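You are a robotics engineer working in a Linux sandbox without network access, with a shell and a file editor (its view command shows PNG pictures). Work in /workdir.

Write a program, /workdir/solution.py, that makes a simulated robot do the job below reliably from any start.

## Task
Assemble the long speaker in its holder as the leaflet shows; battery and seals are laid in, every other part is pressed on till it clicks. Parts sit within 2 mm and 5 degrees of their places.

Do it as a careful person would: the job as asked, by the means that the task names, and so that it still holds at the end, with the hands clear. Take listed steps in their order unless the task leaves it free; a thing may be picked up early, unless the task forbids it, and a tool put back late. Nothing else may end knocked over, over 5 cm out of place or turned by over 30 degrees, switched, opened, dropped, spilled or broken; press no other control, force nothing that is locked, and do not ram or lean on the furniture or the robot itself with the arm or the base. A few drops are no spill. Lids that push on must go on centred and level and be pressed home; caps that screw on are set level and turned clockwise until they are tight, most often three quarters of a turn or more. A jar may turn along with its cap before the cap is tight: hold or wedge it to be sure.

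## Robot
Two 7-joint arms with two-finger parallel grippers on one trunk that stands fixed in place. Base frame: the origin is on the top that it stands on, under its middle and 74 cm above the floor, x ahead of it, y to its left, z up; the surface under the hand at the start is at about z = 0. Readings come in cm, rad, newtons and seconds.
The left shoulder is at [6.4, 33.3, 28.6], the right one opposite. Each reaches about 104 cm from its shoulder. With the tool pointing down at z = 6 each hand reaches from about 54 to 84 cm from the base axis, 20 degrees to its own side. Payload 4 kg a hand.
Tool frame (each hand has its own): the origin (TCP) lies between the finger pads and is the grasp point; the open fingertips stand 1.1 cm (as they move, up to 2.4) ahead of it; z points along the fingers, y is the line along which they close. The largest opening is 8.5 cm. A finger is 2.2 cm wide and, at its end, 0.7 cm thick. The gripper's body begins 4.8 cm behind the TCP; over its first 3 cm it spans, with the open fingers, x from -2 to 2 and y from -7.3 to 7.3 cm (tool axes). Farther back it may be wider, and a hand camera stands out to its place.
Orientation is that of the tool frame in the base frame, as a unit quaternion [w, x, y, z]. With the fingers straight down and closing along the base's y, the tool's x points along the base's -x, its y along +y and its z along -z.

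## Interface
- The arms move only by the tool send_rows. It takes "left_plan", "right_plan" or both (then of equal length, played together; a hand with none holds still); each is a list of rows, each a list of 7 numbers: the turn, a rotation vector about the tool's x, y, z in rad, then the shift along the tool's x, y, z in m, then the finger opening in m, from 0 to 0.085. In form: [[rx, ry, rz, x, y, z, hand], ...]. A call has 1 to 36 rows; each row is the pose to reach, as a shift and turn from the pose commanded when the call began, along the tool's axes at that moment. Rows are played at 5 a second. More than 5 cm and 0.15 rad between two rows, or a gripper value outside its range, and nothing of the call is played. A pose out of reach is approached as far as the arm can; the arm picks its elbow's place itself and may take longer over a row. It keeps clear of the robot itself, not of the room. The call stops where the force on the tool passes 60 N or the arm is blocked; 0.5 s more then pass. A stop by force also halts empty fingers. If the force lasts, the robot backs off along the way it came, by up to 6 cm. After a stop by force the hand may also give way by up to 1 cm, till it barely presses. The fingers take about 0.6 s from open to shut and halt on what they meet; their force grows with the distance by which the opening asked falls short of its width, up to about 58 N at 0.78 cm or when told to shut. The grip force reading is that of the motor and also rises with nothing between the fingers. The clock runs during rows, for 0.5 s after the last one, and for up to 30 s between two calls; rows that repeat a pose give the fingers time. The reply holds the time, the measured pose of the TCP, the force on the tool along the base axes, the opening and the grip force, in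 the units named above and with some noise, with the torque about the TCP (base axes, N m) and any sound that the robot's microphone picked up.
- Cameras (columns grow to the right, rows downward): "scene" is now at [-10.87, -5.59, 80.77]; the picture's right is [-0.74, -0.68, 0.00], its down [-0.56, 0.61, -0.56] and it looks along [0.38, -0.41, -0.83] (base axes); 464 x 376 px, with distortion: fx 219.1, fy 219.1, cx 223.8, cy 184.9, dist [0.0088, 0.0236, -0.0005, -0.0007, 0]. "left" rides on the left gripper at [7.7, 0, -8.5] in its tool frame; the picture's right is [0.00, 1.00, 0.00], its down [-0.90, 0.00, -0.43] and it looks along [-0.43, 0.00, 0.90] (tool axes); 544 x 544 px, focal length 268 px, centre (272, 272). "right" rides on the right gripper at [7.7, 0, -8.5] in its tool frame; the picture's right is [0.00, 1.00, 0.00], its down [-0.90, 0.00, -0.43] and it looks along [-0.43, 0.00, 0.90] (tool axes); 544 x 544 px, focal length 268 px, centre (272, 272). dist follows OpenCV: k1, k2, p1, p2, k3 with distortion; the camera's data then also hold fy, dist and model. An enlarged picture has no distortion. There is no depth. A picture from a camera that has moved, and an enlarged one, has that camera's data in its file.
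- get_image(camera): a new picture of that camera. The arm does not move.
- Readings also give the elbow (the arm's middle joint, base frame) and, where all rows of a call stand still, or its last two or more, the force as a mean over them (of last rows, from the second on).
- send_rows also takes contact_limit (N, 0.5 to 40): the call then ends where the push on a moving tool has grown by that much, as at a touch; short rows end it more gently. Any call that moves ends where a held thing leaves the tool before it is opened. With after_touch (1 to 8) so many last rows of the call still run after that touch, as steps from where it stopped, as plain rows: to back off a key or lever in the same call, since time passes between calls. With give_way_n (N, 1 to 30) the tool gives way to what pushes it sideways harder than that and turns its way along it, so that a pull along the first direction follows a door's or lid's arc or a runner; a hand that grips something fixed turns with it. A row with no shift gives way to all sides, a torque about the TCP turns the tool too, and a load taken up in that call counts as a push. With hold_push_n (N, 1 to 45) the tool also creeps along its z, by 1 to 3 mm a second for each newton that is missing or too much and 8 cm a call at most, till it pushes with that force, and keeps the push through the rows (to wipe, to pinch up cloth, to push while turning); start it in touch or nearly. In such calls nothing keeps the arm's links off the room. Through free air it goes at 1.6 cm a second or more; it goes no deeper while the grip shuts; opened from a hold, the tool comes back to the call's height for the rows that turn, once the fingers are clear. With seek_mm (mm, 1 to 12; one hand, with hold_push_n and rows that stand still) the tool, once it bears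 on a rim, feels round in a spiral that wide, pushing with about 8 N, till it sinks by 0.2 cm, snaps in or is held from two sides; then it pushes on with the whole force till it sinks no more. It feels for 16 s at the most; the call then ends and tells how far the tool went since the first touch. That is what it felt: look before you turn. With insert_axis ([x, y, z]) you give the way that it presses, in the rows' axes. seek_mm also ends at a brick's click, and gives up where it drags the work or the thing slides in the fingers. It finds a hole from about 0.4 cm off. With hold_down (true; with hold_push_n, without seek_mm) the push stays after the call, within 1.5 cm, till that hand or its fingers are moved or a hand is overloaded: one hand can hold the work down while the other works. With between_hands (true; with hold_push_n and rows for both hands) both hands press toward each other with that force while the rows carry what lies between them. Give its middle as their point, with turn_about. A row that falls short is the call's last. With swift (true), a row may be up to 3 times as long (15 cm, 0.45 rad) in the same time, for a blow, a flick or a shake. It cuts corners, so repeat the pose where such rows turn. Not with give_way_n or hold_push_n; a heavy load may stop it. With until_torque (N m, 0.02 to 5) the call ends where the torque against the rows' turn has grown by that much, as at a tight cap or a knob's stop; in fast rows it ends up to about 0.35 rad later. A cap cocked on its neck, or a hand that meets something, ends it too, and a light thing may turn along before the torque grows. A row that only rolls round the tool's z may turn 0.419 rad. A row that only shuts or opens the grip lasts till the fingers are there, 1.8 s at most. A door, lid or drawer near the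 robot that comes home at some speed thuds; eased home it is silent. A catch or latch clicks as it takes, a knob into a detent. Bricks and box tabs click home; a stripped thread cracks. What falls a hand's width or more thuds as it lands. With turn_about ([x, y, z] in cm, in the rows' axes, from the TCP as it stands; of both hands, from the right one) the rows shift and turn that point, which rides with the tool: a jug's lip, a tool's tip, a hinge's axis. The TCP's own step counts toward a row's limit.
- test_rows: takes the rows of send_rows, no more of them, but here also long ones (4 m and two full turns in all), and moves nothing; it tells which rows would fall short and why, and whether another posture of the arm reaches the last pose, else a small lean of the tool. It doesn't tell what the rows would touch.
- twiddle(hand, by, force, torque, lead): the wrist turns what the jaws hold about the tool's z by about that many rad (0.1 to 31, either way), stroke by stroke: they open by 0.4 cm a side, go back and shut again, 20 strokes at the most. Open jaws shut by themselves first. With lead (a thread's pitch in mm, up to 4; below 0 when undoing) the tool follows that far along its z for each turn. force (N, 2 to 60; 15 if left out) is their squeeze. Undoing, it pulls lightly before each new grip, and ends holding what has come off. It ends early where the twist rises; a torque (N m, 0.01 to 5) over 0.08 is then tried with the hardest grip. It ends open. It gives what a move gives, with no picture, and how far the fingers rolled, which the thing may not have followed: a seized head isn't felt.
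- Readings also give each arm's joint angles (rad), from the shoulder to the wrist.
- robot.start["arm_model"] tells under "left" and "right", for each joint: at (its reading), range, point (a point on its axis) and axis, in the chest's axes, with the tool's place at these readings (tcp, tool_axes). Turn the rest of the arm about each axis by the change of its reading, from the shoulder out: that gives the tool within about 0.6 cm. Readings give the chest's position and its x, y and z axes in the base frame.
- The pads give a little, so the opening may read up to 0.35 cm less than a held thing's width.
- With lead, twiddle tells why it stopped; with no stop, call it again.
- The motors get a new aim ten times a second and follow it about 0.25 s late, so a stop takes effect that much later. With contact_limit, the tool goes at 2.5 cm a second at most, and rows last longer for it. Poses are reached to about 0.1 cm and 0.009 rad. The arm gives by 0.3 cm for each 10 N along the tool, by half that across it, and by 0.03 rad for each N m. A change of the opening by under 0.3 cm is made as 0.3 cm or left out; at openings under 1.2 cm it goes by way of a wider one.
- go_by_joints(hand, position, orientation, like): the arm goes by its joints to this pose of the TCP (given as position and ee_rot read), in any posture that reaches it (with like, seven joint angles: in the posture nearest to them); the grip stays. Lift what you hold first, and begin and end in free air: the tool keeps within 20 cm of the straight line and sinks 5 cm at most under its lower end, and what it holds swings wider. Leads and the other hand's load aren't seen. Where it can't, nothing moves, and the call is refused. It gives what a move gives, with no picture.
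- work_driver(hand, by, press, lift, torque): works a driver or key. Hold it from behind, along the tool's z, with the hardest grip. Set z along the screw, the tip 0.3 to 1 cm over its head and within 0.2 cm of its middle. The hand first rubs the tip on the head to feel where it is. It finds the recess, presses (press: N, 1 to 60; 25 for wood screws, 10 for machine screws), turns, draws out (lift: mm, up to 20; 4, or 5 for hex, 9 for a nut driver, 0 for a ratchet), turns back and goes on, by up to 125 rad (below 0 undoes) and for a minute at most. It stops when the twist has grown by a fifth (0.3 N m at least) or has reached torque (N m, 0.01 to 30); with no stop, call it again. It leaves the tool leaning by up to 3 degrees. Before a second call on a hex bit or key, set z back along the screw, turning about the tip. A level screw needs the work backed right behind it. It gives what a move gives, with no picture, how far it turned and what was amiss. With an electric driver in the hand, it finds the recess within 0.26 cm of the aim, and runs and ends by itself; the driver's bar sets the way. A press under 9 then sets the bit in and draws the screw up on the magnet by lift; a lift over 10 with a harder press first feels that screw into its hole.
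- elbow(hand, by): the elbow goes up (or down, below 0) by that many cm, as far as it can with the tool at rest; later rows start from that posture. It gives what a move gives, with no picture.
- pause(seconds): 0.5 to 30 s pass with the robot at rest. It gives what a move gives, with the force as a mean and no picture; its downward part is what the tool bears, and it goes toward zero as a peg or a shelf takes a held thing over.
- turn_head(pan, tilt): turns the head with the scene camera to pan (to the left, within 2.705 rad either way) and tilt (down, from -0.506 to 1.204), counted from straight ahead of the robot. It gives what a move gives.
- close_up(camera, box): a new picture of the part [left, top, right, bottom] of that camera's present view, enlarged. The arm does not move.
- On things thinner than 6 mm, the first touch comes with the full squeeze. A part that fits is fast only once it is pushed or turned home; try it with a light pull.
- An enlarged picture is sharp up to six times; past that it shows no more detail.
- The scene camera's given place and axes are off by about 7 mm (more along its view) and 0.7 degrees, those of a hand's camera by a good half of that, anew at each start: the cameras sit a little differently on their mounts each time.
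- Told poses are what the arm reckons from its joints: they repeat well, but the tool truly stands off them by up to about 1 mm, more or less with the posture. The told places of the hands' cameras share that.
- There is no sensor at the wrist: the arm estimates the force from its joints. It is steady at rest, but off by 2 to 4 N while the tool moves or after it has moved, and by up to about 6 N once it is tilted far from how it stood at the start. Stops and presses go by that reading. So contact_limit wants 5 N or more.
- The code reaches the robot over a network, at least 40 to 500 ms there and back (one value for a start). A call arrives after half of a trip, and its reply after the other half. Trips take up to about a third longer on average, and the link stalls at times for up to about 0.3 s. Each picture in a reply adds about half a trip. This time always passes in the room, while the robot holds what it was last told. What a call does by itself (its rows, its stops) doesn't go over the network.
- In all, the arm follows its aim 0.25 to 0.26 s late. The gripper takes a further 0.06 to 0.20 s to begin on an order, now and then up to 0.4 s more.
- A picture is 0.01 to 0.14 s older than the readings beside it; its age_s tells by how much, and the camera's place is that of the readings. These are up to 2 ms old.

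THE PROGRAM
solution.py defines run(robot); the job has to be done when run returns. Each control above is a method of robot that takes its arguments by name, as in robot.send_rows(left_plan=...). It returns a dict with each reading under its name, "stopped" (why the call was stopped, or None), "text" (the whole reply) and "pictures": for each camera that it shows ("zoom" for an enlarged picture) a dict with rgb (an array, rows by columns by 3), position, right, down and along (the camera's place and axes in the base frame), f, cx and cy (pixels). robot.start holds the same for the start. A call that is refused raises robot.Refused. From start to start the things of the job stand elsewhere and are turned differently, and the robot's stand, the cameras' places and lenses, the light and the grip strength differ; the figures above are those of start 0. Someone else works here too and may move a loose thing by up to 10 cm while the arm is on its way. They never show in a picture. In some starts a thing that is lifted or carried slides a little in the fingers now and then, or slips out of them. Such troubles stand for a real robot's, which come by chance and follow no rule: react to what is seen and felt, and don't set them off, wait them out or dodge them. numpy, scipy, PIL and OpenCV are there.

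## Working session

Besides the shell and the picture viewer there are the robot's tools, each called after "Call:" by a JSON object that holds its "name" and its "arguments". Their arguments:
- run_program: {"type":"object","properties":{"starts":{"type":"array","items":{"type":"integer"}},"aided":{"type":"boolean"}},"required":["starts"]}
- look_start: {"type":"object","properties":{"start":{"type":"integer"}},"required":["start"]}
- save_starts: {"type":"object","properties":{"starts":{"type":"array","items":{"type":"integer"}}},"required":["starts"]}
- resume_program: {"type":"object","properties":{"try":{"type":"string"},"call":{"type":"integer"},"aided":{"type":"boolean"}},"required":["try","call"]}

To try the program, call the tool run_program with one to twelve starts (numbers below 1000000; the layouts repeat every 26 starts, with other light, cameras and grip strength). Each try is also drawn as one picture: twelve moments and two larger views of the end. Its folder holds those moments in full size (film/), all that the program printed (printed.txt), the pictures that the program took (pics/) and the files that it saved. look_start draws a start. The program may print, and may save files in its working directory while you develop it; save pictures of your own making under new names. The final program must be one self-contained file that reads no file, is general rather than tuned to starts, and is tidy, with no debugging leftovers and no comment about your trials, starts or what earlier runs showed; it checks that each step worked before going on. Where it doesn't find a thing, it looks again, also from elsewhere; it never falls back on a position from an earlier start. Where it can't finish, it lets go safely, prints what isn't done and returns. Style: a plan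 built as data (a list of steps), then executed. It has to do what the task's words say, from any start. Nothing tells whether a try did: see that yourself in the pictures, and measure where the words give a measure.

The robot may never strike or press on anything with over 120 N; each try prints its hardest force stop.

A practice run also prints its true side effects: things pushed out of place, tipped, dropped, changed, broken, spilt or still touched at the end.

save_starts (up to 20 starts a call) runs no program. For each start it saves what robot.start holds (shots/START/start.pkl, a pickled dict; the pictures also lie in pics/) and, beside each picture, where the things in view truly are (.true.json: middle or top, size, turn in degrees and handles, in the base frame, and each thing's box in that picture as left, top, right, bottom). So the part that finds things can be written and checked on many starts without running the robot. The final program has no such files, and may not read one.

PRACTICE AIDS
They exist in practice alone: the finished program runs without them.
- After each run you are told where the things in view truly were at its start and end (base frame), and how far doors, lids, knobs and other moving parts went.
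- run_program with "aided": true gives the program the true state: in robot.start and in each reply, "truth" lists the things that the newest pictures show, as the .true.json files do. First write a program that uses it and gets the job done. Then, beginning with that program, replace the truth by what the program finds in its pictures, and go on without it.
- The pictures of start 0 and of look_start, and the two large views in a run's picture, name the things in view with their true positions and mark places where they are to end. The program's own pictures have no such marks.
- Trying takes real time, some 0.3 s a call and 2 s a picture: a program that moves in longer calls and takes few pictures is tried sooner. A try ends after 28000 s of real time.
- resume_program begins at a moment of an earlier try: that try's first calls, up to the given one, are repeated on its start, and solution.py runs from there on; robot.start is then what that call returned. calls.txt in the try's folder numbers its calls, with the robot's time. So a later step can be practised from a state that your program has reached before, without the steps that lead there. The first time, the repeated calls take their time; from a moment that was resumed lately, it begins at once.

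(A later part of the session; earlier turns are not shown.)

```bash
cd /workdir && cat src/a_geom.py src/b_models.py
```

```text
"""Assembles the long speaker in its holder, step by step as the leaflet shows.

Lengths are in cm and angles in rad unless a name says otherwise. A pose is a 4 x 4 matrix.
"""
from copy import copy
from dataclasses import astuple, dataclass, replace
from functools import cache, cached_property
from itertools import chain, islice, product, takewhile

import cv2
import numpy as np
from scipy import fft
from scipy.spatial.transform import Rotation


# ---------------------------------------------------------------- poses

def turn(axis, angle):
    cos, sin = np.cos(angle), np.sin(angle)
    if axis == "y":
        return np.array([[cos, 0, sin], [0, 1, 0], [-sin, 0, cos]])
    return np.array([[cos, -sin, 0], [sin, cos, 0], [0, 0, 1]])


def pose(position=(0, 0, 0), axes=None):
    result = np.eye(4)
    result[:3, 3] = position
    if axes is not None:
        result[:3, :3] = axes
    return result


def flat_pose(x, y, z, yaw):
    return pose((x, y, z), turn("z", yaw))


def nudge(step):
    """The pose for a step (x, y, z, rotation vector)."""
    return pose(step[:3], Rotation.from_rotvec(step[3:]).as_matrix())


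def step_of(frame):
    return np.r_[frame[:3, 3], Rotation.from_matrix(frame[:3, :3]).as_rotvec()]


def inverse(frame):
    return pose(-frame[:3, :3].T @ frame[:3, 3], frame[:3, :3].T)


def carry(frame, points):
    return np.asarray(points, float) @ frame[:3, :3].T + frame[:3, 3]


def shifted(frame, by):
    return pose(frame[:3, 3] + by, frame[:3, :3])


def at_height(frame, height):
    return pose((*frame[:2, 3], height), frame[:3, :3])


def on_table(frame):
    return flat_pose(*frame[:2, 3], 0, yaw_of(frame))


def yaw_of(frame):
    return np.arctan2(frame[1, 0], frame[0, 0])


def tilt_of(frame):
    return np.arccos(np.clip(frame[2, 2], -1, 1))


def angle_between(first, second):
    return np.linalg.norm(step_of(inverse(first) @ second)[3:])


def turned_about(frame, point, rotation):
    """The frame after a turn, given as a rotation vector, about a point of its own."""
    centre = carry(frame, point)
    return nudge(np.r_[centre, rotation]) @ shifted(frame, -centre)


def facing(direction):
    """Axes whose z points in the direction, and whose y is level."""
    return turn("z", np.arctan2(direction[1], direction[0])) @ turn("y", np.arctan2(np.hypot(*direction[:2]), direction[2]))


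def gap(first, second):
    """The distance between two poses, seen from above."""
    return np.linalg.norm(first[:2, 3] - second[:2, 3])


def unit(vectors):
    return vectors / np.maximum(np.linalg.norm(vectors, axis=-1, keepdims=True), 1e-9)


# ---------------------------------------------------------------- shapes

UP = np.array([0.0, 0.0, 1.0])


@dataclass(frozen=True)
class Block:
    """An upright prism over a rectangle with round corners; holes are blocks taken out of it."""
    x: float
    y: float
    length: float
    width: float
    foot: float
    top: float
    corner: float = 0.0
    bevel: float = 0.0
    holes: tuple = ()
    edges: str = "top foot side"
    colour: str = ""

    def moved(self, x, y, z):
        return replace(self, x=self.x + x, y=self.y + y, foot=self.foot + z, top=self.top + z,
                       holes=tuple(hole.moved(x, y, z) for hole in self.holes))

    @property
    def low(self):
        return np.array([self.x - self.length / 2, self.y - self.width / 2, self.foot])

    @property
    def high(self):
        return np.array([self.x + self.length / 2, self.y + self.width / 2, self.top])

    def outside(self, points):
        """How far points lie outside the outline, seen from above."""
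        a = np.abs(points[..., 0] - self.x) - self.length / 2 + self.corner
        b = np.abs(points[..., 1] - self.y) - self.width / 2 + self.corner
        side = np.hypot(np.maximum(a, 0), np.maximum(b, 0)) + np.minimum(np.maximum(a, b), 0) - self.corner
        for hole in self.holes:
            side = np.maximum(side, -hole.outside(points))
        return side

    def distance(self, points):
        side = self.outside(points)
        level = np.maximum(self.foot - points[..., 2], points[..., 2] - self.top)
        return np.hypot(np.maximum(side, 0), np.maximum(level, 0)) + np.minimum(np.maximum(side, level), 0)

    def hides(self, eye, points, grow=-0.02):
        """Which of the points the block hides from the eye."""
        rays = eye - points + 1e-9
        a, b = (self.low - grow - points) / rays, (self.high + grow - points) / rays
        enter = np.maximum(np.minimum(a, b).max(1), 0.004)
        leave = np.minimum(np.maximum(a, b).min(1), 1.0)
        hidden = enter < leave
        along = enter[hidden, None] + (leave - enter)[hidden, None] * np.linspace(0.01, 0.99, 7)
        inner = points[hidden, None] + along[..., None] * rays[hidden, None]
        hidden[hidden] = (self.outside(inner) < grow).any(1)
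        return hidden

    def outline(self, spacing):
        """Points round the outline, with their outward normals."""
        half = np.array([self.length, self.width]) / 2 - self.corner
        corners = half * np.array([[1, 1], [-1, 1], [-1, -1], [1, -1]])
        points, angles = [], []
        for k in range(4):
            start, end = corners[k - 1], corners[k]
            for t in spread(np.linalg.norm(end - start), spacing):
                points.append(start + (end - start) * t)
                angles.append(k * np.pi / 2)
            for t in spread(self.corner * np.pi / 2, spacing):
                points.append(end)
                angles.append((k + t) * np.pi / 2)
        normals = np.c_[np.cos(angles), np.sin(angles), np.zeros(len(angles))]
        return np.c_[np.reshape(points, (-1, 2)) + (self.x, self.y), normals[:, 2]] + self.corner * normals, normals

    def skin(self, spacing):
        """Points all over the block's surface."""
        heights = np.linspace(self.foot, self.top, int((self.top - self.foot) / spacing) + 2)
        faces = grid(self.low, self.high, (spacing, spacing, 99))
        return np.vstack([faces[self.outside(faces) <= 0], *(self.outline(spacing)[0] + height * UP for height in heights)])

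    def edge_samples(self, spacing, sign=1):
        """Rows of (core point, one face's normal, the other's, radius) along the block's edges."""
        points, normals = self.outline(spacing)
        normals = normals * sign
        rows = []
        for name, level, face in (("top", self.top, UP), ("foot", self.foot, -UP)):
            if name in self.edges:
                core = points + level * UP - self.bevel * (normals + face)
                rows.append(np.c_[core, normals, np.tile(np.r_[face, self.bevel], (len(core), 1))])
        if "side" in self.edges and sign > 0:
            radius, height = max(self.corner, self.bevel), self.top - self.foot - 2 * self.bevel
            for a, b in ((1, 1), (-1, 1), (-1, -1), (1, -1)):
                x, y = self.x + a * (self.length / 2 - radius), self.y + b * (self.width / 2 - radius)
                for t in spread(height, spacing):
                    rows.append([[x, y, self.foot + self.bevel + t * height, a, 0, 0, 0, b, 0, radius]])
        rows += [hole.edge_samples(spacing, -1) for hole in self.holes]
        return np.vstack(rows) if rows else np.zeros((0, 10))


def spread(length, spacing):
    count = int(length / spacing + 0.4321)
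    return (np.arange(count) + 0.5) / max(count, 1)


def grid(low, high, spacing):
    """Points that fill a box up to its sides, no farther apart than the spacing."""
    counts = np.ceil((high - low) / spacing).astype(int) + 1
    return np.stack(np.meshgrid(*map(np.linspace, low, high, counts)), axis=-1).reshape(-1, 3)


def rod(x, y, diameter, foot, top, **rest):
    return Block(x, y, diameter, diameter, foot, top, diameter / 2, **rest)


class Shape:
    """A body made of blocks, with its edges sampled at a spacing."""

    def __init__(self, spacing, *blocks):
        self.spacing, self.blocks = spacing, blocks
        self.samples = np.vstack([block.edge_samples(spacing) for block in blocks])
        self.low, self.high = np.min([block.low for block in blocks], 0), np.max([block.high for block in blocks], 0)
        self.middle = (self.low + self.high) / 2
        self.corners = grid(self.low, self.high, 999)
        self.radius = np.linalg.norm(self.high - self.low) / 2
        self.box = Block(*self.middle[:2], *(self.high - self.low)[:2], self.low[2], self.high[2])

    @cached_property
    def solids(self):
        """The blocks, with all that have no holes rolled into one whose measures are arrays."""
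        plain = [astuple(block)[:7] for block in self.blocks if not block.holes]
        return [block for block in self.blocks if block.holes] + ([Block(*np.transpose(plain))] if plain else [])

    def distance(self, points):
        return np.min([block.distance(points[:, None]).min(1) for block in self.solids], axis=0)

    def hides(self, eye, points, grow=-0.02):
        hidden = self.box.hides(eye, points, max(grow, 0.01))
        if hidden.any():
            hidden[hidden] = np.any([block.hides(eye, points[hidden], grow) for block in self.blocks], axis=0)
        return hidden

    @cached_property
    def hull(self):
        return Shape(50.0, self.box)

    @cached_property
    def sketch(self):
        """The shape with every edge that a picture might show, clear or not."""
        return Shape(self.spacing, *(replace(block, edges="top foot side") for block in self.blocks))

    @cached_property
    def skin(self):
        return np.vstack([block.skin(max(self.radius / 30, 0.14)) for block in self.blocks])

    @cached_property
    def paint(self):
        """For each colour, points on the faces that have it."""
        return {colour: np.vstack([block.skin(self.radius / 12) for block in self.blocks if block.colour == colour])
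                for colour in {block.colour for block in self.blocks} - {""}}

    def edges_seen(self, eye):
        """Points and directions of the edges that an eye (in the shape's frame) sees."""
        core, first, second = self.samples[:, :3], self.samples[:, 3:6], self.samples[:, 6:9]
        radius = self.samples[:, 9]
        sight, along, middle = unit(eye - core), np.cross(first, second), unit(first + second)
        faces = ((first * sight).sum(1) > 0).astype(int) + ((second * sight).sum(1) > 0)
        grazing = unit(np.cross(along, sight))
        grazing *= np.sign((grazing * middle).sum(1, keepdims=True))
        points = core + radius[:, None] * np.where(faces[:, None] == 1, grazing, middle)
        keep = (faces == 1) | (faces == 2) & (radius < 0.13)
        keep[keep] = ~self.hides(eye, points[keep] + 0.02 * sight[keep], -0.02 - self.blocks[0].bevel / 3)
        return points[keep], along[keep]


# ---------------------------------------------------------------- the speaker and its parts

BOTH = (1, -1)
ALONG, ACROSS = 0.0, np.pi / 2


@dataclass(frozen=True)
class Grip:
    """Where the fingers take a part: at (x, y), closing in a direction, on faces between two heights.

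    They come down wider than the part by the gape, and let go by opening by the slack and sliding along x. A grip that
    cannot seat the part only moves it. It holds as long as the hand's lean is between two angles.
    """
    x: float
    direction: float
    width: float
    low: float
    high: float
    slack: float = 0.5
    squeeze: float = 0.4
    slide: float = 0.0
    drop: float = 0.0
    seats: bool = True
    y: float = 0.0
    cost: float = 0.0
    leans: tuple = (0.0, 1.0)
    gape: float = 0.7

    @property
    def opening(self):
        return round(self.width + self.gape, 2)


def tips(x, opening, height, *directions):
    """Ways to set the fingertips on top of a part."""
    return tuple(Grip(x, direction, opening, height, height + 0.05, slack=0) for direction in directions)


@dataclass(frozen=True, eq=False)
class Kind:
    """A kind of part; it is the same in so many turns about its upright axis, and if reversible upside down too.

    A domed one has the same outline either way up, but a rounded top and a flat underside.
    """
    name: str
    shape: Shape
    turns: int
    grips: tuple
    presses: tuple
    reversible: bool = False
    domed: bool = False


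ROUND = 24

FITTINGS = Shape(
    0.08,
    *(Block(x, 0, 0.25, 1.6, 1.2, 1.9, edges="top") for x in (-8.375, -1.625)),
    *(Block(x, 1.3 * side, 0.8, 0.3, 1.2, 1.9, edges="top") for x in (-7.2, -3.6) for side in BOTH),
    *(rod(x, 1.7 * side, 0.8, 1.2, 1.8, edges="top") for x in (1.2, 6.4, 8.4) for side in BOTH))

CAVITY = Block(0, 0, 18.4, 5, 1.2, 4.8, 0.2, edges="top")
THICK_WALLS = Shape(50.0, Block(0, 0, 24, 11, 0, 4.8, holes=(CAVITY,)))

SHELL = Shape(
    0.12,
    Block(0, 0, 19, 5.6, 0.8, 4.8, 0.5, edges="top", holes=(CAVITY,)),
    Block(0, 0, 19, 5.6, 0.8, 1.2, 0.5, edges=""),
    *FITTINGS.blocks)

HOLDER = Shape(
    0.2,
    Block(0, 0, 23.6, 9.6, 0, 0.8, edges="top"),
    *(Block(6.5 * end, 3.41 * side, 2.95, 1.15, 0.8, 2.6, bevel=0.15, colour="blue") for end in BOTH for side in BOTH),
    *(Block(10.11 * end, 0, 1.15, 2.95, 0.8, 2.6, bevel=0.15, colour="blue") for end in BOTH),
    *(rod(11 * end, 4 * side, size, 0.8, 0.85, edges="") for size in (0.25, 0.75) for end in BOTH for side in BOTH))

SHELL_IN_HOLDER = Shape(0.15, *SHELL.blocks, *HOLDER.blocks)

BATTERY = Kind("battery", Shape(
    0.08,
    Block(0, 0, 6.4, 2.2, 0, 1.6, 0.3, 0.3, colour="blue"),
    *(Block(2.4 * end, 0, 0.002, 2.22, 0.3, 1.3, edges="side") for end in BOTH),
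    *(Block(2.4 * end, 0, 0.002, 1.7, 1.5, 1.62, edges="top") for end in BOTH)),
    2, (Grip(2.75, ACROSS, 2.2, 0.8, 1.6, slack=0.1, slide=2.3),
        Grip(0, ACROSS, 2.2, 0.3, 1.4, seats=False), Grip(0, ALONG, 6.4, 0.3, 1.4, seats=False),
        Grip(0, ALONG, 6.4, 0.8, 1.6, seats=False)),
    tips(0, 0, 1.6, ALONG, ACROSS), reversible=True)

CLIP = Kind("clip", Shape(
    0.05,
    Block(0, 0, 1.4, 2.9, 1.0, 1.3, bevel=0.06, edges="top side", colour="white"),
    Block(0, 0, 1.4, 2.3, 1.0, 1.3, edges="foot"),
    *(Block(0, 1.3 * side, 1.4, 0.3, 0, 1.0, edges="foot side") for side in BOTH)),
    2, (Grip(0, ALONG, 1.4, 0.62, 1.3, drop=0.3), Grip(0, ACROSS, 2.9, 0.5, 1.3, seats=False, cost=1)),
    tips(0, 0, 1.3, ALONG, ACROSS))

BOARD = Kind("board", Shape(
    0.08,
    Block(0, 0, 8.2, 4.4, 0, 0.16, colour="green",
          holes=(rod(-3.6, -1.7, 0.47, 0, 0.16, edges="top"), rod(1.6, 1.7, 0.47, 0, 0.16, edges="top"))),
    Block(-2.7, 0, 1.8, 0.8, 0.16, 0.56),
    *(Block(0.2 + 0.3525 * fin, 0, 0.19, 1.6, 0.16, 1.56, edges="top") for fin in range(-2, 3)),
    Block(0.2, 0, 1.56, 1.56, 0.16, 1.45, edges=""),
    *(Block(2.8, y, 1.2, 1.2, 0.16, 0.86, edges="top") for y in (1.1, -1.5)),
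    rod(2.8, 1.1, 0.6, 0.86, 4.35, bevel=0.12, edges="top side"),
    rod(2.8, -1.5, 0.6, 0.86, 4.15, bevel=0.12, edges="top side"),
    *(rod(x, y, 0.56, 0.85, 0.86, edges="top") for x, y in ((-1.2, 1.6), (-0.4, 1.7), (0.4, -1.7)))),
    1, (Grip(0.2, ACROSS, 1.6, 0.96, 1.56, slack=0.4), Grip(0.2, ALONG, 1.6, 0.96, 1.56, slack=0.4)),
    tips(0.2, 0, 1.56, ALONG, ACROSS))

MODULE = Kind("module", Shape(
    0.05,
    Block(0, 0, 2.4, 1.4, 0.4, 0.6, edges="top side", colour="red"),
    Block(0, 0, 2.4, 0.9, 0.4, 0.5, edges="foot"),
    *(Block(0, 0.575 * side, 2.4, 0.25, 0, 0.4, edges="foot side") for side in BOTH),
    Block(0, 0, 1.6, 1.15, 0.6, 1.0, edges="top side")),
    2, (Grip(0, ACROSS, 1.4, 0.03, 0.6), Grip(0, ALONG, 2.4, 0.03, 0.6, seats=False)),
    tips(0, 0, 1.0, ALONG, ACROSS))

BAFFLE = Kind("baffle", Shape(
    0.1,
    Block(0, 0, 19, 5.6, 0.6, 1.0, 0.5, colour="black",
          holes=(*(rod(x, 0, 3.3, 0.6, 1.0, edges="foot") for x in (-6.6, 2.8)), rod(-1.9, 0, 2.85, 0.6, 1.0),
                 *(rod(7.6, y, 0.78, 0.6, 1.0) for y in (1.1, -1.5)))),
    *(rod(x, 0, 3.6, 1.0, 1.35, edges="top", holes=(rod(x, 0, 3.3, 1.0, 1.35, edges="top"),)) for x in (-6.6, 2.8)),
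    *(rod(x, 2.3 * side, 0.32, 1.0, 1.7, edges="") for x in (-9, 5.2) for side in BOTH),
    *(Block(0, 2.325 * side, 17, 0.25, 0, 0.6, edges="") for side in BOTH)),
    1, (Grip(0.3, ACROSS, 5.6, 0.45, 1.0, slack=0.8),
        *(Grip(5 * end, ACROSS, 5.6, 0.3, 1.0, seats=False, cost=3) for end in BOTH)),
    tips(0.3, 3.8, 1.0, ACROSS))

SEAL = Kind("seal", Shape(
    0.06,
    rod(0, 0, 4.4, 0, 0.4, colour="orange", holes=(rod(0, 0, 3.7, 0, 0.4),))),
    ROUND, (Grip(1.88, ALONG, 0.65, -0.06, 0.4, slack=0.7, squeeze=0.65, drop=0.42, leans=(0, 0.1)),
            Grip(2.03, ALONG, 0.65, -0.06, 0.1, slack=0.7, squeeze=0.65, drop=0.42, leans=(0.3, 0.7), cost=2)),
    tips(0, 3.4, 0.4, ALONG), reversible=True)

DRIVER = Kind("driver", Shape(
    0.06,
    rod(0, 0, 4.4, 1.87, 2.37, colour="black"),
    rod(0, 0, 3.22, 2.37, 2.4, edges="top", holes=(rod(0, 0, 2.5, 2.36, 2.38, edges="top"),)),
    rod(0, 0, 1.0, 2.37, 2.45, edges="", colour="copper"),
    rod(0, 0, 3.2, 1.6, 1.87, edges="foot"),
    rod(0, 0, 2.7, 1.3, 1.6, edges=""),
    rod(0, 0, 2.2, 0, 1.3, edges="foot side")),
    ROUND, (Grip(0, ALONG, 4.4, 1.75, 2.37),), tips(0, 3.3, 2.37, ALONG))

DISC = Kind("bass disc", Shape(
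    0.06,
    rod(0, 0, 3.6, 0.5, 0.9, colour="black"),
    rod(0, 0, 2.2, 0.9, 1.6, bevel=0.08, edges="top side"),
    rod(0, 0, 2.75, 0, 0.5)),
    ROUND, (Grip(0, ALONG, 2.2, 1.0, 1.55),), tips(0, 0, 1.6, ALONG))

BUTTON = Kind("button", Shape(0.04, rod(0, 0, 1.4, 0, 1.1, bevel=0.08, colour="orange")),
              ROUND, (Grip(0, ALONG, 1.4, 0.25, 1.05),), tips(0, 0, 1.1, ALONG), domed=True)

KNOB = Kind("knob", Shape(0.05, rod(0, 0, 1.97, 0, 1.5, bevel=0.1, colour="black")),
            ROUND, (Grip(0, ALONG, 2.0, 0.4, 1.45),), tips(0, 0, 1.5, ALONG), domed=True)

GRILLE = Kind("grille", Shape(
    0.1,
    Block(0, 0, 15.2, 5.6, 0, 1.6, 0.5, colour="white", holes=(Block(0, 0, 14.36, 4.76, 1.5, 1.6, edges="top"),)),
    Block(0, 0, 14.36, 4.76, 1.3, 1.5, edges="", colour="black")),
    2, (Grip(0, ACROSS, 5.6, 0.4, 1.6, slack=0.8),
        *(Grip(x, ACROSS, 5.6, 0.3, 1.6, seats=False, cost=3) for x in (3, 5.8))),
    tips(0, 4.4, 1.6, ACROSS))

KINDS = GRILLE, BAFFLE, BOARD, BATTERY, SEAL, DRIVER, DISC, MODULE, BUTTON, KNOB, CLIP


# ---------------------------------------------------------------- the gripper

WIDE_OPEN = 8.5
DOWN = np.diag([-1.0, 1.0, -1.0])
MOUNT = pose((7.7, 0, -8.44), Rotation.from_euler("zy", (np.pi / 2, -0.4459)).as_matrix())


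def tip_ahead(opening):
    """How far the fingertips stand ahead of the tool's origin."""
    return np.sqrt(33.05 - (opening / 2 - 0.57) ** 2) - 3.3


@cache
def gripper_shape(opening):
    """What the gripper hides from its own camera."""
    half, tip = opening / 2, tip_ahead(opening)
    fingers = [Block(0, side * (half + inner + thick / 2), wide, thick, tip - foot, tip - top, edges="")
               for side in BOTH
               for wide, inner, thick, top, foot in ((2.2, 0, 0.7, 0, 3.8), (1.5, 0.7, 0.7, 0.6, 3.8),
                                                     (2.8, 0.1, 3.4, 3.7, 6.5), (4.0, -0.3, 4.5, 5.5, 9.0))]
    return Shape(1.0, *fingers, Block(0, 0, 2.4, 8, -12, -4.8, edges=""), rod(0, 0, 7.6, -12, -7.2, edges=""))


@cache
def gripper_balls(opening):
    """Balls (x, y, z, radius) in the tool's frame that cover the hand and keep it clear of things."""
    half, tip = opening / 2, tip_ahead(opening)
    pads = [(x, y, back, 0) for x in np.linspace(-1.1, 1.1, 5) for y in (0.12, 0.72) for back in (0, 0.5, 1.2, 2.0, 3.0)]
    carriers = [(x, 1.33, back, 0) for x in (-0.75, 0, 0.75) for back in (1.0, 1.7, 2.4, 3.1, 3.7)]
    knuckles = [(x, y, back, radius) for x in (-0.5, 0.5)
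                for y, back, radius in ((1.2, 4.7, 0.9), (2.3, 5.3, 1.1), (2.0, 7.0, 1.8), (1.5, 9.0, 2.0))]
    fingers = [(x, side * (half + y), tip - back, radius) for x, y, back, radius in pads + carriers + knuckles
               for side in BOTH]
    body = [(0, 0, -7.3, 2.6), (0, 4.6, -9.5, 2.6), (0, -4.6, -9.5, 2.6), (8.2, 0, -9.8, 3.6), (5, 0, -12.5, 3.0),
            *((0, 0, -z, 4.8) for z in (12, 16, 20, 24, 28, 31))]
    return np.array(fingers + body)


class FingerEdges:
    """Edges of the wide open gripper that its own camera sees."""
    LINES = (((1.1, 4.88, -2.5), (1.1, 4.88, 0.4)), ((1.1, 4.39, -2.5), (1.1, 4.39, 0.4)),
             ((-1.1, 4.25, -2.4), (-1.1, 4.25, 0.4)), ((1.1, 4.45, -2.62), (1.1, 4.8, -2.62)),
             ((0.95, 4.4, 0.94), (0.95, 4.8, 0.94)), ((1.13, 0.85, -4.87), (1.13, 1.4, -4.87)),
             ((1.13, 0.1, -5.045), (1.13, 0.7, -4.895)))

    def __init__(self):
        ends = np.array([np.multiply(line, (1, side, 1)) for line in self.LINES for side in BOTH])
        share = np.linspace(0, 1, 16)[:, None, None]
        self.points = (ends[:, 0] * (1 - share) + ends[:, 1] * share).reshape(-1, 3)
        self.directions = np.tile(unit(ends[:, 1] - ends[:, 0]), (len(share), 1))

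    def edges_seen(self, eye):
        return self.points, self.directions
```

```bash
cd /workdir && cat src/d_arms.py src/e_room.py
```

```text
# ---------------------------------------------------------------- the arms

UPPER_ARM, FOREARM, WRIST_TO_TOOL = 42.08, 31.43, 30.95
SHOULDER = {"left": np.array([6.0, 33.0, 28.58]), "right": np.array([6.0, -33.0, 28.58])}
JOINT_SIGNS = {"left": np.array([-1, 1, 1, 1, 1, 1, 1]), "right": np.array([1, 1, -1, 1, -1, 1, -1])}
JOINT_LOW = np.array([-2.6, -0.25, 0, 0.3, -2.0, 0.2, -np.pi])
JOINT_HIGH = np.array([2.6, 1.6, 0, 2.5, 2.0, 1.95, np.pi])
HALF_TURN = np.diag([-1.0, -1.0, 1.0])
GIVE = np.array([0.015, 0.015, 0.03])


class Trouble(Exception):
    """A step did not go as it should."""


class OutOfReach(Trouble):
    """The arm could not follow a move in the posture that it had."""


def joints_for(side, tool):
    """The joint angles for a tool pose, with the elbow up; the arm is stretched where the pose is too far."""
    wrist = tool[:3, 3] - WRIST_TO_TOOL * tool[:3, 2] - SHOULDER[side]
    bend = np.clip((wrist @ wrist - UPPER_ARM ** 2 - FOREARM ** 2) / (2 * UPPER_ARM * FOREARM), -1, 1)
    elbow, swing = np.arccos(bend), np.arctan2(wrist[1], wrist[0])
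    lift = np.arctan2(np.hypot(*wrist[:2]), wrist[2]) - np.arctan2(FOREARM * np.sin(elbow), UPPER_ARM + FOREARM * bend)
    rest = (turn("z", swing) @ turn("y", lift + elbow)).T @ tool[:3, :3] @ HALF_TURN
    return np.array([swing, lift, 0, elbow, np.arctan2(rest[1, 2], rest[0, 2]), np.arccos(np.clip(rest[2, 2], -1, 1)),
                     np.arctan2(rest[2, 1], -rest[2, 0])])


def tool_at(side, joints):
    swing, lift, _, elbow = joints[:4]
    upper, fore = turn("z", swing) @ turn("y", lift), turn("z", swing) @ turn("y", lift + elbow)
    axes = fore @ turn("z", joints[4]) @ turn("y", joints[5]) @ turn("z", joints[6]) @ HALF_TURN
    return pose(SHOULDER[side] + UPPER_ARM * upper[:, 2] + FOREARM * fore[:, 2] + WRIST_TO_TOOL * axes[:, 2], axes)


def arm_balls(side, joints):
    """Balls that cover the upper arm and the forearm."""
    swing = turn("z", joints[0])
    elbow = SHOULDER[side] + UPPER_ARM * swing @ turn("y", joints[1])[:, 2]
    wrist = elbow + FOREARM * swing @ turn("y", joints[1] + joints[3])[:, 2]
    centres = np.vstack([np.linspace(SHOULDER[side], elbow, 6)[2:], np.linspace(elbow, wrist, 5)[1:]])
    return np.c_[centres, np.full(len(centres), 6.0)]


def reaches(side, tool, count=7):
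    joints = joints_for(side, tool)
    return ((JOINT_LOW <= joints) & (joints <= JOINT_HIGH))[:count].all()


def between(start, end, stride, swing=0.12):
    """Poses along the straight way from start to end, the end among them."""
    step = step_of(inverse(start) @ end)
    count = int(max(np.linalg.norm(step[:3]) / stride, np.linalg.norm(step[3:]) / swing)) + 1
    return [start @ nudge(step * (k + 1) / count) for k in range(count)]


class Hand:
    """One arm with its gripper and camera; held is the pose, in the tool's frame, of the part that it holds."""

    def __init__(self, robot, side):
        self.robot, self.side = robot, side
        self.mount_error, self.offset = None, np.zeros(3)
        self.opening, self.clicks = WIDE_OPEN, 0
        self.part, self.held = None, None
        self.read(robot.start)
        self.aim = self.reading

    @property
    def pose(self):
        return shifted(self.reading, self.offset)

    def read(self, reply):
        axes = Rotation.from_quat(np.roll(reply[self.side + "_ee_rot"], -1)).as_matrix()
        self.reading = pose(reply[self.side + "_position"], axes)
        self.force = np.array(reply[self.side + "_wrist_force"])
        self.width = reply[self.side + "_width"]
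        self.joints = reply[self.side + "_joint angles"] * JOINT_SIGNS[self.side]
        self.stopped = reply["stopped"]
        self.listen(reply)

    def listen(self, reply):
        self.clicks += "snap" in (reply.get("heard") or "")

    def feel_part(self):
        """Keeps track of the held part, and notices its loss."""
        if self.part:
            self.part.frame = self.pose @ self.held
            if self.width < self.opening + 0.12 or "left the tool" in (self.stopped or ""):
                self.part.lost, self.part = True, None
                raise Trouble("it is not between the fingers")

    def play(self, poses, loaded=False, **options):
        """Sends the tool through the poses in one call; tells why it was stopped, if it was."""
        goals = [shifted(goal, -self.offset) for goal in poses]
        steps = [step_of(inverse(self.aim) @ goal) for goal in goals]
        rows = [[*step[3:].tolist(), *(step[:3] / 100).tolist(), self.opening / 100] for step in steps]
        try:
            self.read(self.robot.send_rows(**{self.side + "_plan": rows}, **options))
        except self.robot.Refused as refusal:
            raise Trouble(f"a move of the {self.side} hand was refused: {refusal}") from None
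        lag = self.reading[:3, 3] - goals[-1][:3, 3]
        if loaded and not self.stopped:
            self.aim = goals[-1]
        elif self.stopped or np.linalg.norm(lag) > 0.4:
            self.aim = shifted(self.reading, -GIVE * self.force)
        elif np.linalg.norm(self.force) < 5:
            self.aim = shifted(pose(goals[-1][:3, 3], self.reading[:3, :3]), 0.35 * lag)
        else:
            self.aim = goals[-1]
        self.feel_part()
        return self.stopped

    def follow(self, waypoints, stride=3.0, **options):
        """Sends the tool along straight lines; a repeated waypoint is a rest."""
        poses = [shifted(self.aim, self.offset)]
        for waypoint in waypoints:
            poses += between(poses[-1], waypoint, stride)
        for chunk in (poses[first:first + 22] for first in range(1, len(poses), 22)):
            if self.play(chunk, **options) or np.linalg.norm(self.pose[:3, 3] - chunk[-1][:3, 3]) > 0.8:
                return self.stopped or "it fell short"
        return None

    def go(self, *waypoints, stride=3.0, **options):
        """A move that has to arrive."""
        stopped = self.follow([*waypoints, waypoints[-1]], stride, **options)
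        if stopped:
            raise (Trouble if self.stopped else OutOfReach)(f"the {self.side} hand did not arrive: {stopped}")

    def swing_to(self, joints):
        """Goes by the joints, which also puts the elbow up; tells whether the arm was willing to."""
        goal = tool_at(self.side, joints)
        orientation = np.roll(Rotation.from_matrix(goal[:3, :3]).as_quat(), 1).tolist()
        try:
            self.read(self.robot.go_by_joints(hand=self.side, position=goal[:3, 3].tolist(), orientation=orientation,
                                              like=(joints * JOINT_SIGNS[self.side]).tolist()))
        except self.robot.Refused:
            return False
        self.aim = self.reading if self.stopped else pose(goal[:3, 3], self.reading[:3, :3])
        self.feel_part()
        if self.stopped:
            raise Trouble(f"the {self.side} hand did not arrive: {self.stopped}")
        return True

    def lift_elbow(self):
        """Puts the elbow up again where it has drifted aside."""
        if abs(self.joints[2]) > 0.5:
            try:
                self.read(self.robot.elbow(hand=self.side, by=15))
            except self.robot.Refused:
                return
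            self.feel_part()

    def winding(self):
        """The whole turns that the last joint has made."""
        return 2 * np.pi * round((self.joints[6] - joints_for(self.side, self.pose)[6]) / (2 * np.pi))

    def rise(self, height, stride=1.5):
        self.go(shifted(self.pose, height * UP), stride=stride)

    def press(self, force, depth):
        """Presses straight down till a click, the force or the depth is reached, and lets up again."""
        start, rest, clicks = self.pose, self.force.clip(-2, 2), self.clicks
        lead, give = np.zeros(3), 0.035
        for _ in range(8):
            missing = force * UP + rest - self.force
            if self.clicks > clicks or missing[2] < 3 or start[2, 3] - self.pose[2, 3] > depth:
                break
            lead -= missing.clip(-14, 14) * (0.015, 0.015, 0.9 * give)
            if self.play([shifted(start, lead)] * 2, loaded=True):
                break
            give = np.clip((self.pose[2, 3] - start[2, 3] - lead[2]) / max(self.force[2] - rest[2], 3), 0.03, 0.1)
        self.play([at_height(start, self.pose[2, 3] + 0.05)] * 2)

    def set_opening(self, opening):
        self.opening = float(np.clip(opening, 0, WIDE_OPEN))
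        self.play([shifted(self.aim, self.offset)] * 2)

    def picture(self, box):
        reply = self.robot.close_up(camera=self.side, box=[float(edge) for edge in box])
        self.listen(reply)
        return reply["pictures"]["zoom"]

    def box_round(self, points):
        """The square part of the camera's view that holds the points."""
        seen = carry(inverse(self.pose @ MOUNT @ self.mount_error), points)
        pixels = np.clip(272 + 267.9 * seen[:, :2] / np.maximum(seen[:, 2:], 1), 0, 544)
        half = np.clip(np.ptp(pixels, axis=0).max() / 2 + 8, 46, 272)
        middle = np.clip((pixels.min(0) + pixels.max(0)) / 2, half, 544 - half)
        return np.r_[middle - half, middle + half]

    def view_of(self, picture):
        camera = camera_pose(picture)
        tool = camera @ inverse(MOUNT)
        self.offset = tool[:3, 3] - self.reading[:3, 3]
        return View(picture, camera @ self.mount_error, [(gripper_shape(round(self.width, 1)), tool)])

    def look_at(self, shape, frame, margin, things=()):
        """An enlarged view of a shape and of a margin round it."""
        points = carry(frame, shape.corners + margin * np.sign(shape.corners - shape.middle) * (1, 1, 0))
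        return self.view_of(self.picture(self.box_round(points))).among(things)

    def look_round(self):
        """The camera's whole view, put together from four enlarged pictures."""
        tiles = [[self.picture((x, y, x + 272, y + 272)) for x in (0, 272)] for y in (0, 272)]
        whole = np.vstack([np.hstack([tile["rgb"] for tile in row]) for row in tiles])
        return self.view_of({**tiles[0][0], "rgb": whole})

    def calibrate(self):
        """Finds how the camera really sits, from the edges of the open fingers."""
        boxes = ((40, 270, 230, 460), (314, 270, 504, 460), (182, 364, 362, 544))
        views = [View(self.picture(box), MOUNT) for box in boxes]
        rough = find(views, FingerEdges(), np.eye(4), (0.45, 0.45, 0.7, 0.004, 0.004, 0.005), MOUNT, 0.1).frame
        best = find(views, FingerEdges(), rough, (0.15, 0.15, 0.2, 0.006, 0.006, 0.006), rough @ MOUNT, 0.05)
        if best.match < 0.6:
            raise Trouble(f"the {self.side} camera does not see its fingers well")
        self.mount_error = inverse(best.frame @ MOUNT) @ MOUNT


# ---------------------------------------------------------------- keeping clear of things

TRUNK = Shape(50.0, *(rod(x, y, 12.2, 0, 33) for x, y, _ in SHOULDER.values()), rod(0, 0, 11.8, 0, 8),
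              Block(-2, 0, 19.4, 6.4, 6.5, 11.5), Block(-1.5, 0, 7, 4, 11, 35), Block(-6, 0, 10, 4, 35, 65),
              Block(-10, 0, 22, 22, 65, 95))
IDLE_ARM = Shape(50.0, rod(0, 0, 14.8, 22, 76))
# The walls, the shelf and the neighbouring job, in the holder's frame.
SURROUNDINGS = Shape(50.0, Block(81.5, 0, 40, 200, 0, 200), Block(0, 64.5, 300, 40, 0, 200), Block(42, -79, 80, 80, 0, 200),
                     Block(-39.7, 7.5, 20, 28, 0, 5), Block(-31.2, 7.5, 1.5, 21, 0, 14.8), Block(-85, 10, 80, 40, 0, 12),
                     Block(-80, 34, 90, 22, 0, 33))
LEAFLET = Shape(0.6, Block(0, 0, 42, 30.6, -0.6, 0, edges="top"))
LEAFLET_SLANT = np.radians(60)
DETOURS = (0, 0.6, 1.5, 2.2, 3, 4, 5, -2, 6, 7.5, -4, 10, -7, 14, -10, 18, 23, 28, 34)


def leaflet_frame(foot):
    """The leaflet's pose from that of the middle of its lower edge."""
    slant = Rotation.from_euler("x", LEAFLET_SLANT).as_matrix()
    return foot @ pose(slant @ (0, 15.3, 0), slant)


def clearance(balls, things):
    """The least distance from the balls (x, y, z, radius) to any of the (shape, frame) pairs, up to 3 cm."""
    least = 3.0
    for shape, frame in things:
        centres = carry(inverse(frame), balls[:, :3])
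        near = np.maximum(shape.low - centres, centres - shape.high).max(1) < balls[:, 3] + least
        if near.any():
            least = min(least, (shape.distance(centres[near]) - balls[near, 3]).min())
    return least


def placed(frame, balls):
    return np.c_[carry(frame, balls[:, :3]), balls[:, 3]]


def room_for(side, tool, balls, things):
    """The clearance of the hand's balls and of its arm at a tool pose."""
    idle = IDLE_ARM, pose(SHOULDER[side] * (1, -1, 0))
    return clearance(np.vstack([placed(tool, balls), arm_balls(side, joints_for(side, tool))]), [idle, *things])


def as_balls(points, radius=0.0):
    return np.c_[points, np.full(len(points), radius)]


@cache
def balls_of(shape):
    """Points all over a shape's bounding box, as balls."""
    return as_balls(grid(shape.low, shape.high, 1.5))


def bottom(tool, balls):
    return (placed(tool, balls) @ (0, 0, 1, -1)).min()


def lifted(side, tool, balls, things, floor):
    """The tool pose raised till the hand is over the floor, or as far towards that as there is room."""
    needed = min(room_for(side, tool, balls, things), 1.0) - 0.2
    while bottom(tool, balls) < floor:
        higher = shifted(tool, 1.5 * UP)
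        if not reaches(side, higher, 6) or room_for(side, higher, balls, things) < needed:
            break
        tool = higher
    return tool


def postures(stops, stride):
    """Joint angles along straight lines through the stops, the first one left out."""
    return [joints for first, last in zip(stops, stops[1:])
            for joints in np.linspace(first, last, int(np.abs(last - first)[:6].max() / stride) + 2)[1:]]


def bends(first, last):
    """Lists of postures to pass between two others: none, then ever wider and higher ones."""
    yield []
    chance = np.random.default_rng(0)
    for size in np.linspace(0.1, 1, 150):
        for count in (1, 2):
            on_line = first + np.sort(chance.random((count, 1)), axis=0) * (last - first)
            aside = chance.normal((0, -0.5, 0, 0, 0, 0.3, 0), (0.4, 0.4, 0, 0.6, 0.3, 0.4, 0.5), (count, 7))
            yield list(np.clip(on_line + size * aside, np.r_[JOINT_LOW[:6], -9], np.r_[JOINT_HIGH[:6], 9]))


def swing_route(hand, goal, balls, things, floor):
    """A tool pose over the hand, and postures from there to over the goal; none where there is no way."""
    ends = [lifted(hand.side, tool, balls, things, floor) for tool in (hand.pose, goal)]
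    first, last = (joints_for(hand.side, tool) for tool in ends)
    first[6] += hand.winding()
    lowest = min(floor - 1, *(bottom(tool, balls) - 0.5 for tool in ends))
    spare = [room_for(hand.side, tool, balls, things) - 0.2 for tool in ends]

    def clear(joints):
        tool = tool_at(hand.side, joints)
        needed = min(2.0, *(room + 3 * np.abs(joints - end)[:6].max() for room, end in zip(spare, (first, last))))
        return bottom(tool, balls) > lowest and room_for(hand.side, tool, balls, things) > needed

    for stops in ([first, *between_ends, last] for between_ends in bends(first, last)):
        if all(clear(joints) for count in (5, 50) for a, b in zip(stops, stops[1:]) for joints in np.linspace(a, b, count)):
            return ends[0], postures(stops, 0.9)
    return ends[0], []


def safe_height(side, tool, balls, things, floor, margin, detours):
    """The tool pose moved up or down as little as it takes to be in reach and clear of everything, if it can be."""
    lowest = floor + tool[2, 3] - bottom(tool, balls)
    for change in detours:
        there = at_height(tool, max(lowest, tool[2, 3]) + change)
        if there[2, 3] >= lowest and reaches(side, there, 6) and room_for(side, there, balls, things) > margin:
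            return there
    return None


def courses(hand, goal):
    """Lists of tool poses from the hand to the goal: the straight one, then ever longer ones with a bend."""
    start, joints = hand.pose, joints_for(hand.side, goal) - joints_for(hand.side, hand.pose)
    spin = joints[0] - joints[6] + hand.winding()
    spin += (yaw_of(goal) - yaw_of(start) - spin + np.pi) % (2 * np.pi) - np.pi
    tilt = step_of(inverse(start) @ pose(start[:3, 3], turn("z", -spin) @ goal[:3, :3]))
    height = min(start[2, 3], goal[2, 3])
    first, last = np.r_[start[:2, 3], 0], np.r_[goal[:2, 3], 1]
    strides = np.array([2, 2, 0.1 / max(abs(spin), np.linalg.norm(tilt), 0.01)])

    def through(*stops):
        marks = [a + (b - a) * share for a, b in zip(stops, stops[1:])
                 for share in np.linspace(0, 1, int(np.abs((b - a) / strides).max()) + 1, endpoint=False)]
        return [flat_pose(x, y, height, spin * share) @ pose(axes=start[:3, :3]) @ nudge(tilt * share)
                for x, y, share in [*marks, last]]

    yield through(first, last)
    bends = [np.array([x, y]) for x in range(12, 53, 8) for y in range(-72, 73, 8)]
    bends.sort(key=lambda bend: np.linalg.norm(bend - first[:2]) ** 2 + np.linalg.norm(bend - last[:2]) ** 2)
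    for bend in bends[:50]:
        yield through(first, np.r_[bend, 0.5], last)
        yield through(first, np.r_[bend, 0], np.r_[bend, 1], last)


def route(hand, goal, balls, things, floor):
    """Tool poses from over the hand to over the goal, each at a safe height; none where there is no way."""
    for (margin, detours), course in product(((0.8, DETOURS[:11]), (0.8, DETOURS), (0.1, DETOURS)), courses(hand, goal)):
        way = list(takewhile(lambda tool: tool is not None,
                             (safe_height(hand.side, tool, balls, things, floor, margin, detours) for tool in course)))
        if len(way) == len(course):
            return [at_height(tool, max(near[2, 3] for near in way[max(k - 2, 0):k + 3])) for k, tool in enumerate(way)]
    return []


# ---------------------------------------------------------------- choosing how to hold a part

LEANS = np.radians([0, 5, -5, 10, -10, 15, -15, 20, -20, 25, -25, 30, -30, 35, 40, 45, 50])
HOVER = 4.5
PAD = grid(np.array([-1.1, 0, -2]), np.array([1.1, 0, 0]), 0.05)


@dataclass(frozen=True, eq=False)
class Hold:
    """One way to hold a part: the hand, the grip, the lean about the closing line and the tool's pose in the part's frame."""
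    side: str
    grip: Grip
    lean: float
    tool: np.ndarray

    @property
    def cost(self):
        return (self.lean / (0.2 if self.lean > 0 else 0.15)) ** 2 + self.grip.cost

    def resembles(self, other):
        return other is not None and self.side == other.side and np.abs(self.tool - other.tool).max() < 0.25


def tool_on(grip, flip, lean):
    """The tool's pose in a grip, with the camera on one side or, if flipped, on the other."""
    axes = turn("z", grip.direction + (np.pi / 2 if flip else -np.pi / 2)) @ DOWN @ turn("y", lean)
    pad = (PAD + tip_ahead(grip.width) * UP) @ axes.T
    height = grip.low - pad[:, 2].min()
    patch = pad[pad[:, 2] + height <= grip.high].mean(0)
    return pose((grip.x - patch[0], grip.y - patch[1], height), axes)


@cache
def holds_of(kind, grips):
    return [Hold(side, grip, lean, tool_on(grip, flip, lean)) for lean in LEANS for side in SHOULDER for grip in grips
            if grip.leans[0] <= abs(lean) <= grip.leans[1]
            for flip in (False, True) if not flip or grip.x or grip.y or kind.turns == 1]


def twins(kind, frame):
    """The frames in which the part looks as it does in this one."""
    return [frame @ flat_pose(0, 0, 0, 2 * np.pi * k / kind.turns) for k in range(kind.turns)]


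def turned_over(kind, frame):
    return turned_about(frame, kind.shape.middle, np.pi * frame[:3, 0])


def ways_up(kind, frame):
    return [frame, turned_over(kind, frame)] if kind.reversible else [frame]


def twin_like(kind, frame, other):
    """Of all the frames in which the part looks as in this one, the one that is turned most like the other."""
    frame = max(ways_up(kind, frame), key=lambda way: way[:3, 2] @ other[:3, 2])
    axes, step = frame[:3, :3].T @ other[:3, :3], 1e-6 if kind.turns == ROUND else 2 * np.pi / kind.turns
    return frame @ flat_pose(0, 0, 0, step * round(np.arctan2(axes[1, 0] - axes[0, 1], axes[0, 0] + axes[1, 1]) / step))


def grip_on(skin, low, aside):
    """A grip along x on a skin's points, down to a height and aside of the origin; none where it would not hold."""
    under = skin[(np.abs(skin[:, 1] - aside) < 1.15) & (skin[:, 2] > low - 0.05)]
    inner = under[(np.abs(under[:, 1] - aside) < 0.85) & (under[:, 2] > low + 0.27)]
    if len(inner) < 8 or not np.ptp(under[:, 0]) - 0.15 < np.ptp(inner[:, 0]) < WIDE_OPEN - Grip.gape:
        return None
    patches = [inner[side * inner[:, 0] > (side * inner[:, 0]).max() - 0.07, 1:] for side in BOTH]
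    start, end = np.max([patch.min(0) for patch in patches], 0), np.min([patch.max(0) for patch in patches], 0)
    width, (y, height) = np.ptp(inner[:, 0]), (start + end) / 2
    skew = np.linalg.norm(np.maximum(start - end, 0)) / max(width, 0.1)
    cost = 25 * skew + 12 * max(0.8 - (max(end[1], height) - low), 0) + 0.5 * abs(y) + 1.5 * abs(y - aside)
    return None if skew > 0.6 else Grip(inner[:, 0].min() + width / 2, ALONG, round(width, 1), low, max(end[1], height),
                                        seats=False, y=aside, cost=cost)


def grabs(kind, frame):
    """Holds by which a part can be taken however it lies: a ring by its wall, the others by opposite sides."""
    shape = kind.shape
    if kind is SEAL:
        holds = [replace(hold, tool=twin @ hold.tool) for hold in holds_of(kind, kind.grips) for twin in twins(kind, np.eye(4))]
        return [hold for hold in holds if (frame @ hold.tool)[2, 2] < -0.7]
    level = facing(frame[:3, 2])[:, 1] if kind.turns == ROUND else frame[:3, np.abs(frame[2, :3]).argmin()]
    holds = []
    for yaw in np.arctan2(level[1], level[0]) + np.arange(0, np.pi, np.pi / 12):
        base = inverse(frame) @ flat_pose(*carry(frame, shape.middle)[:2], 0, yaw)
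        skin = carry(inverse(base), shape.skin)
        lows = np.linspace(skin[:, 2].min() + 0.05, skin[:, 2].max() - 0.38, 6)
        grips = (grip_on(skin, low, share * shape.radius) for low in lows for share in (0, 0.3, -0.3, 0.6, -0.6))
        for grip in filter(None, grips):
            tools = [(lean, base @ tool_on(grip, flip, lean)) for flip in (False, True) for lean in LEANS[np.r_[0, 3:17]]]
            holds += [Hold(side, variant, lean, tool) for variant in (grip, replace(grip, gape=0.34, cost=grip.cost + 2.5))
                      for lean, tool in tools for side in SHOULDER]
    return holds


def straddles(kind, frame, hold):
    """Whether the open fingers come down clear of the part itself."""
    balls = placed(frame @ hold.tool, gripper_balls(hold.grip.opening))
    return clearance(np.vstack([balls + (0, 0, height, 0) for height in (0, 0.3, 0.7)]), [(kind.shape, frame)]) > 0.1


def summits(kind, frame):
    """Points on top of a part however it lies: one by its middle, the others round about."""
    shape, skin = kind.shape, carry(frame, kind.shape.skin)
    aims = carry(frame, [shape.middle, *(0.3 * shape.middle + 0.7 * shape.corners)])
    return skin[list(dict.fromkeys((skin[:, 2] - 0.7 * np.linalg.norm((skin - aim)[:, :2], axis=1)).argmax() for aim in aims))]


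def turned_up(kind, frame, hold):
    """The part's frame after the hold has turned it as far towards upright as the hand can lean."""
    def turned(way):
        axis, up = (frame @ hold.tool)[:3, 1], way[:3, 2]
        angle = (np.arctan2(np.cross(up, UP) @ axis, up[2] - (up @ axis) * axis[2]) + 2.2) % (2 * np.pi) - 2.2
        return nudge(np.r_[0, 0, 0, axis * np.clip(angle, -0.66 - hold.lean, 1.19 - hold.lean)]) @ frame

    return min(map(turned, ways_up(kind, frame)), key=lambda result: lean_of(kind, result))


def lean_of(kind, frame):
    """How far the part is from upright."""
    return min(tilt_of(frame), np.pi - tilt_of(frame)) if kind.reversible else tilt_of(frame)


def landing(kind, frame, hold):
    """The part's frame, turned as it is, over the origin and as low as the table lets the hold go; and its drop."""
    frame = shifted(frame, -np.r_[carry(frame, kind.shape.middle)[:2], carry(frame, kind.shape.skin)[:, 2].min()])
    drop = -min(0, *(bottom(frame @ hold.tool, gripper_balls(round(hold.grip.width + more, 2))) for more in (0, 1.0)))
    return shifted(frame, drop * UP), drop


def strain(side, tool, opening, things, needed):
    """How awkward it is to bring the tool straight down to a pose; infinite where it cannot be done."""
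    path = [shifted(tool, height * UP) for height in (0, HOVER + 2, 1.2, 3)]
    if not all(reaches(side, there) for there in path[:2]):
        return np.inf
    balls, room = gripper_balls(round(opening, 2)), 3.0
    for there in path:
        room = min(room, room_for(side, there, balls, things))
        if room < needed or bottom(there, balls) < -0.1:
            return np.inf
    joints, wrist_room = joints_for(side, tool), room_for(side, path[1], balls[balls[:, 3] > 2.5], things)
    return (2 * max(0.6 - room, 0) + 40 * max(min(needed + 0.4, 0.1) - room, 0) + 0.7 * (3 - wrist_room)
            + 2 * max(abs(joints[6]) - 2, 0) ** 2 + 6 * max(0.8 - joints[3], 0) + 5 * max(abs(joints[0]) - 1.7, 0))


def best_twin(hold, frames, opening, things, needed, wrist=None):
    """The strain and the frame of the handiest of a part's twin frames, for the last joint at that angle if given."""
    costs = [strain(hold.side, frame @ hold.tool, opening, things, needed)
             + (0 if wrist is None else 0.3 * abs(joints_for(hold.side, frame @ hold.tool)[6] - wrist)) for frame in frames]
    return min(costs), frames[int(np.argmin(costs))]
```

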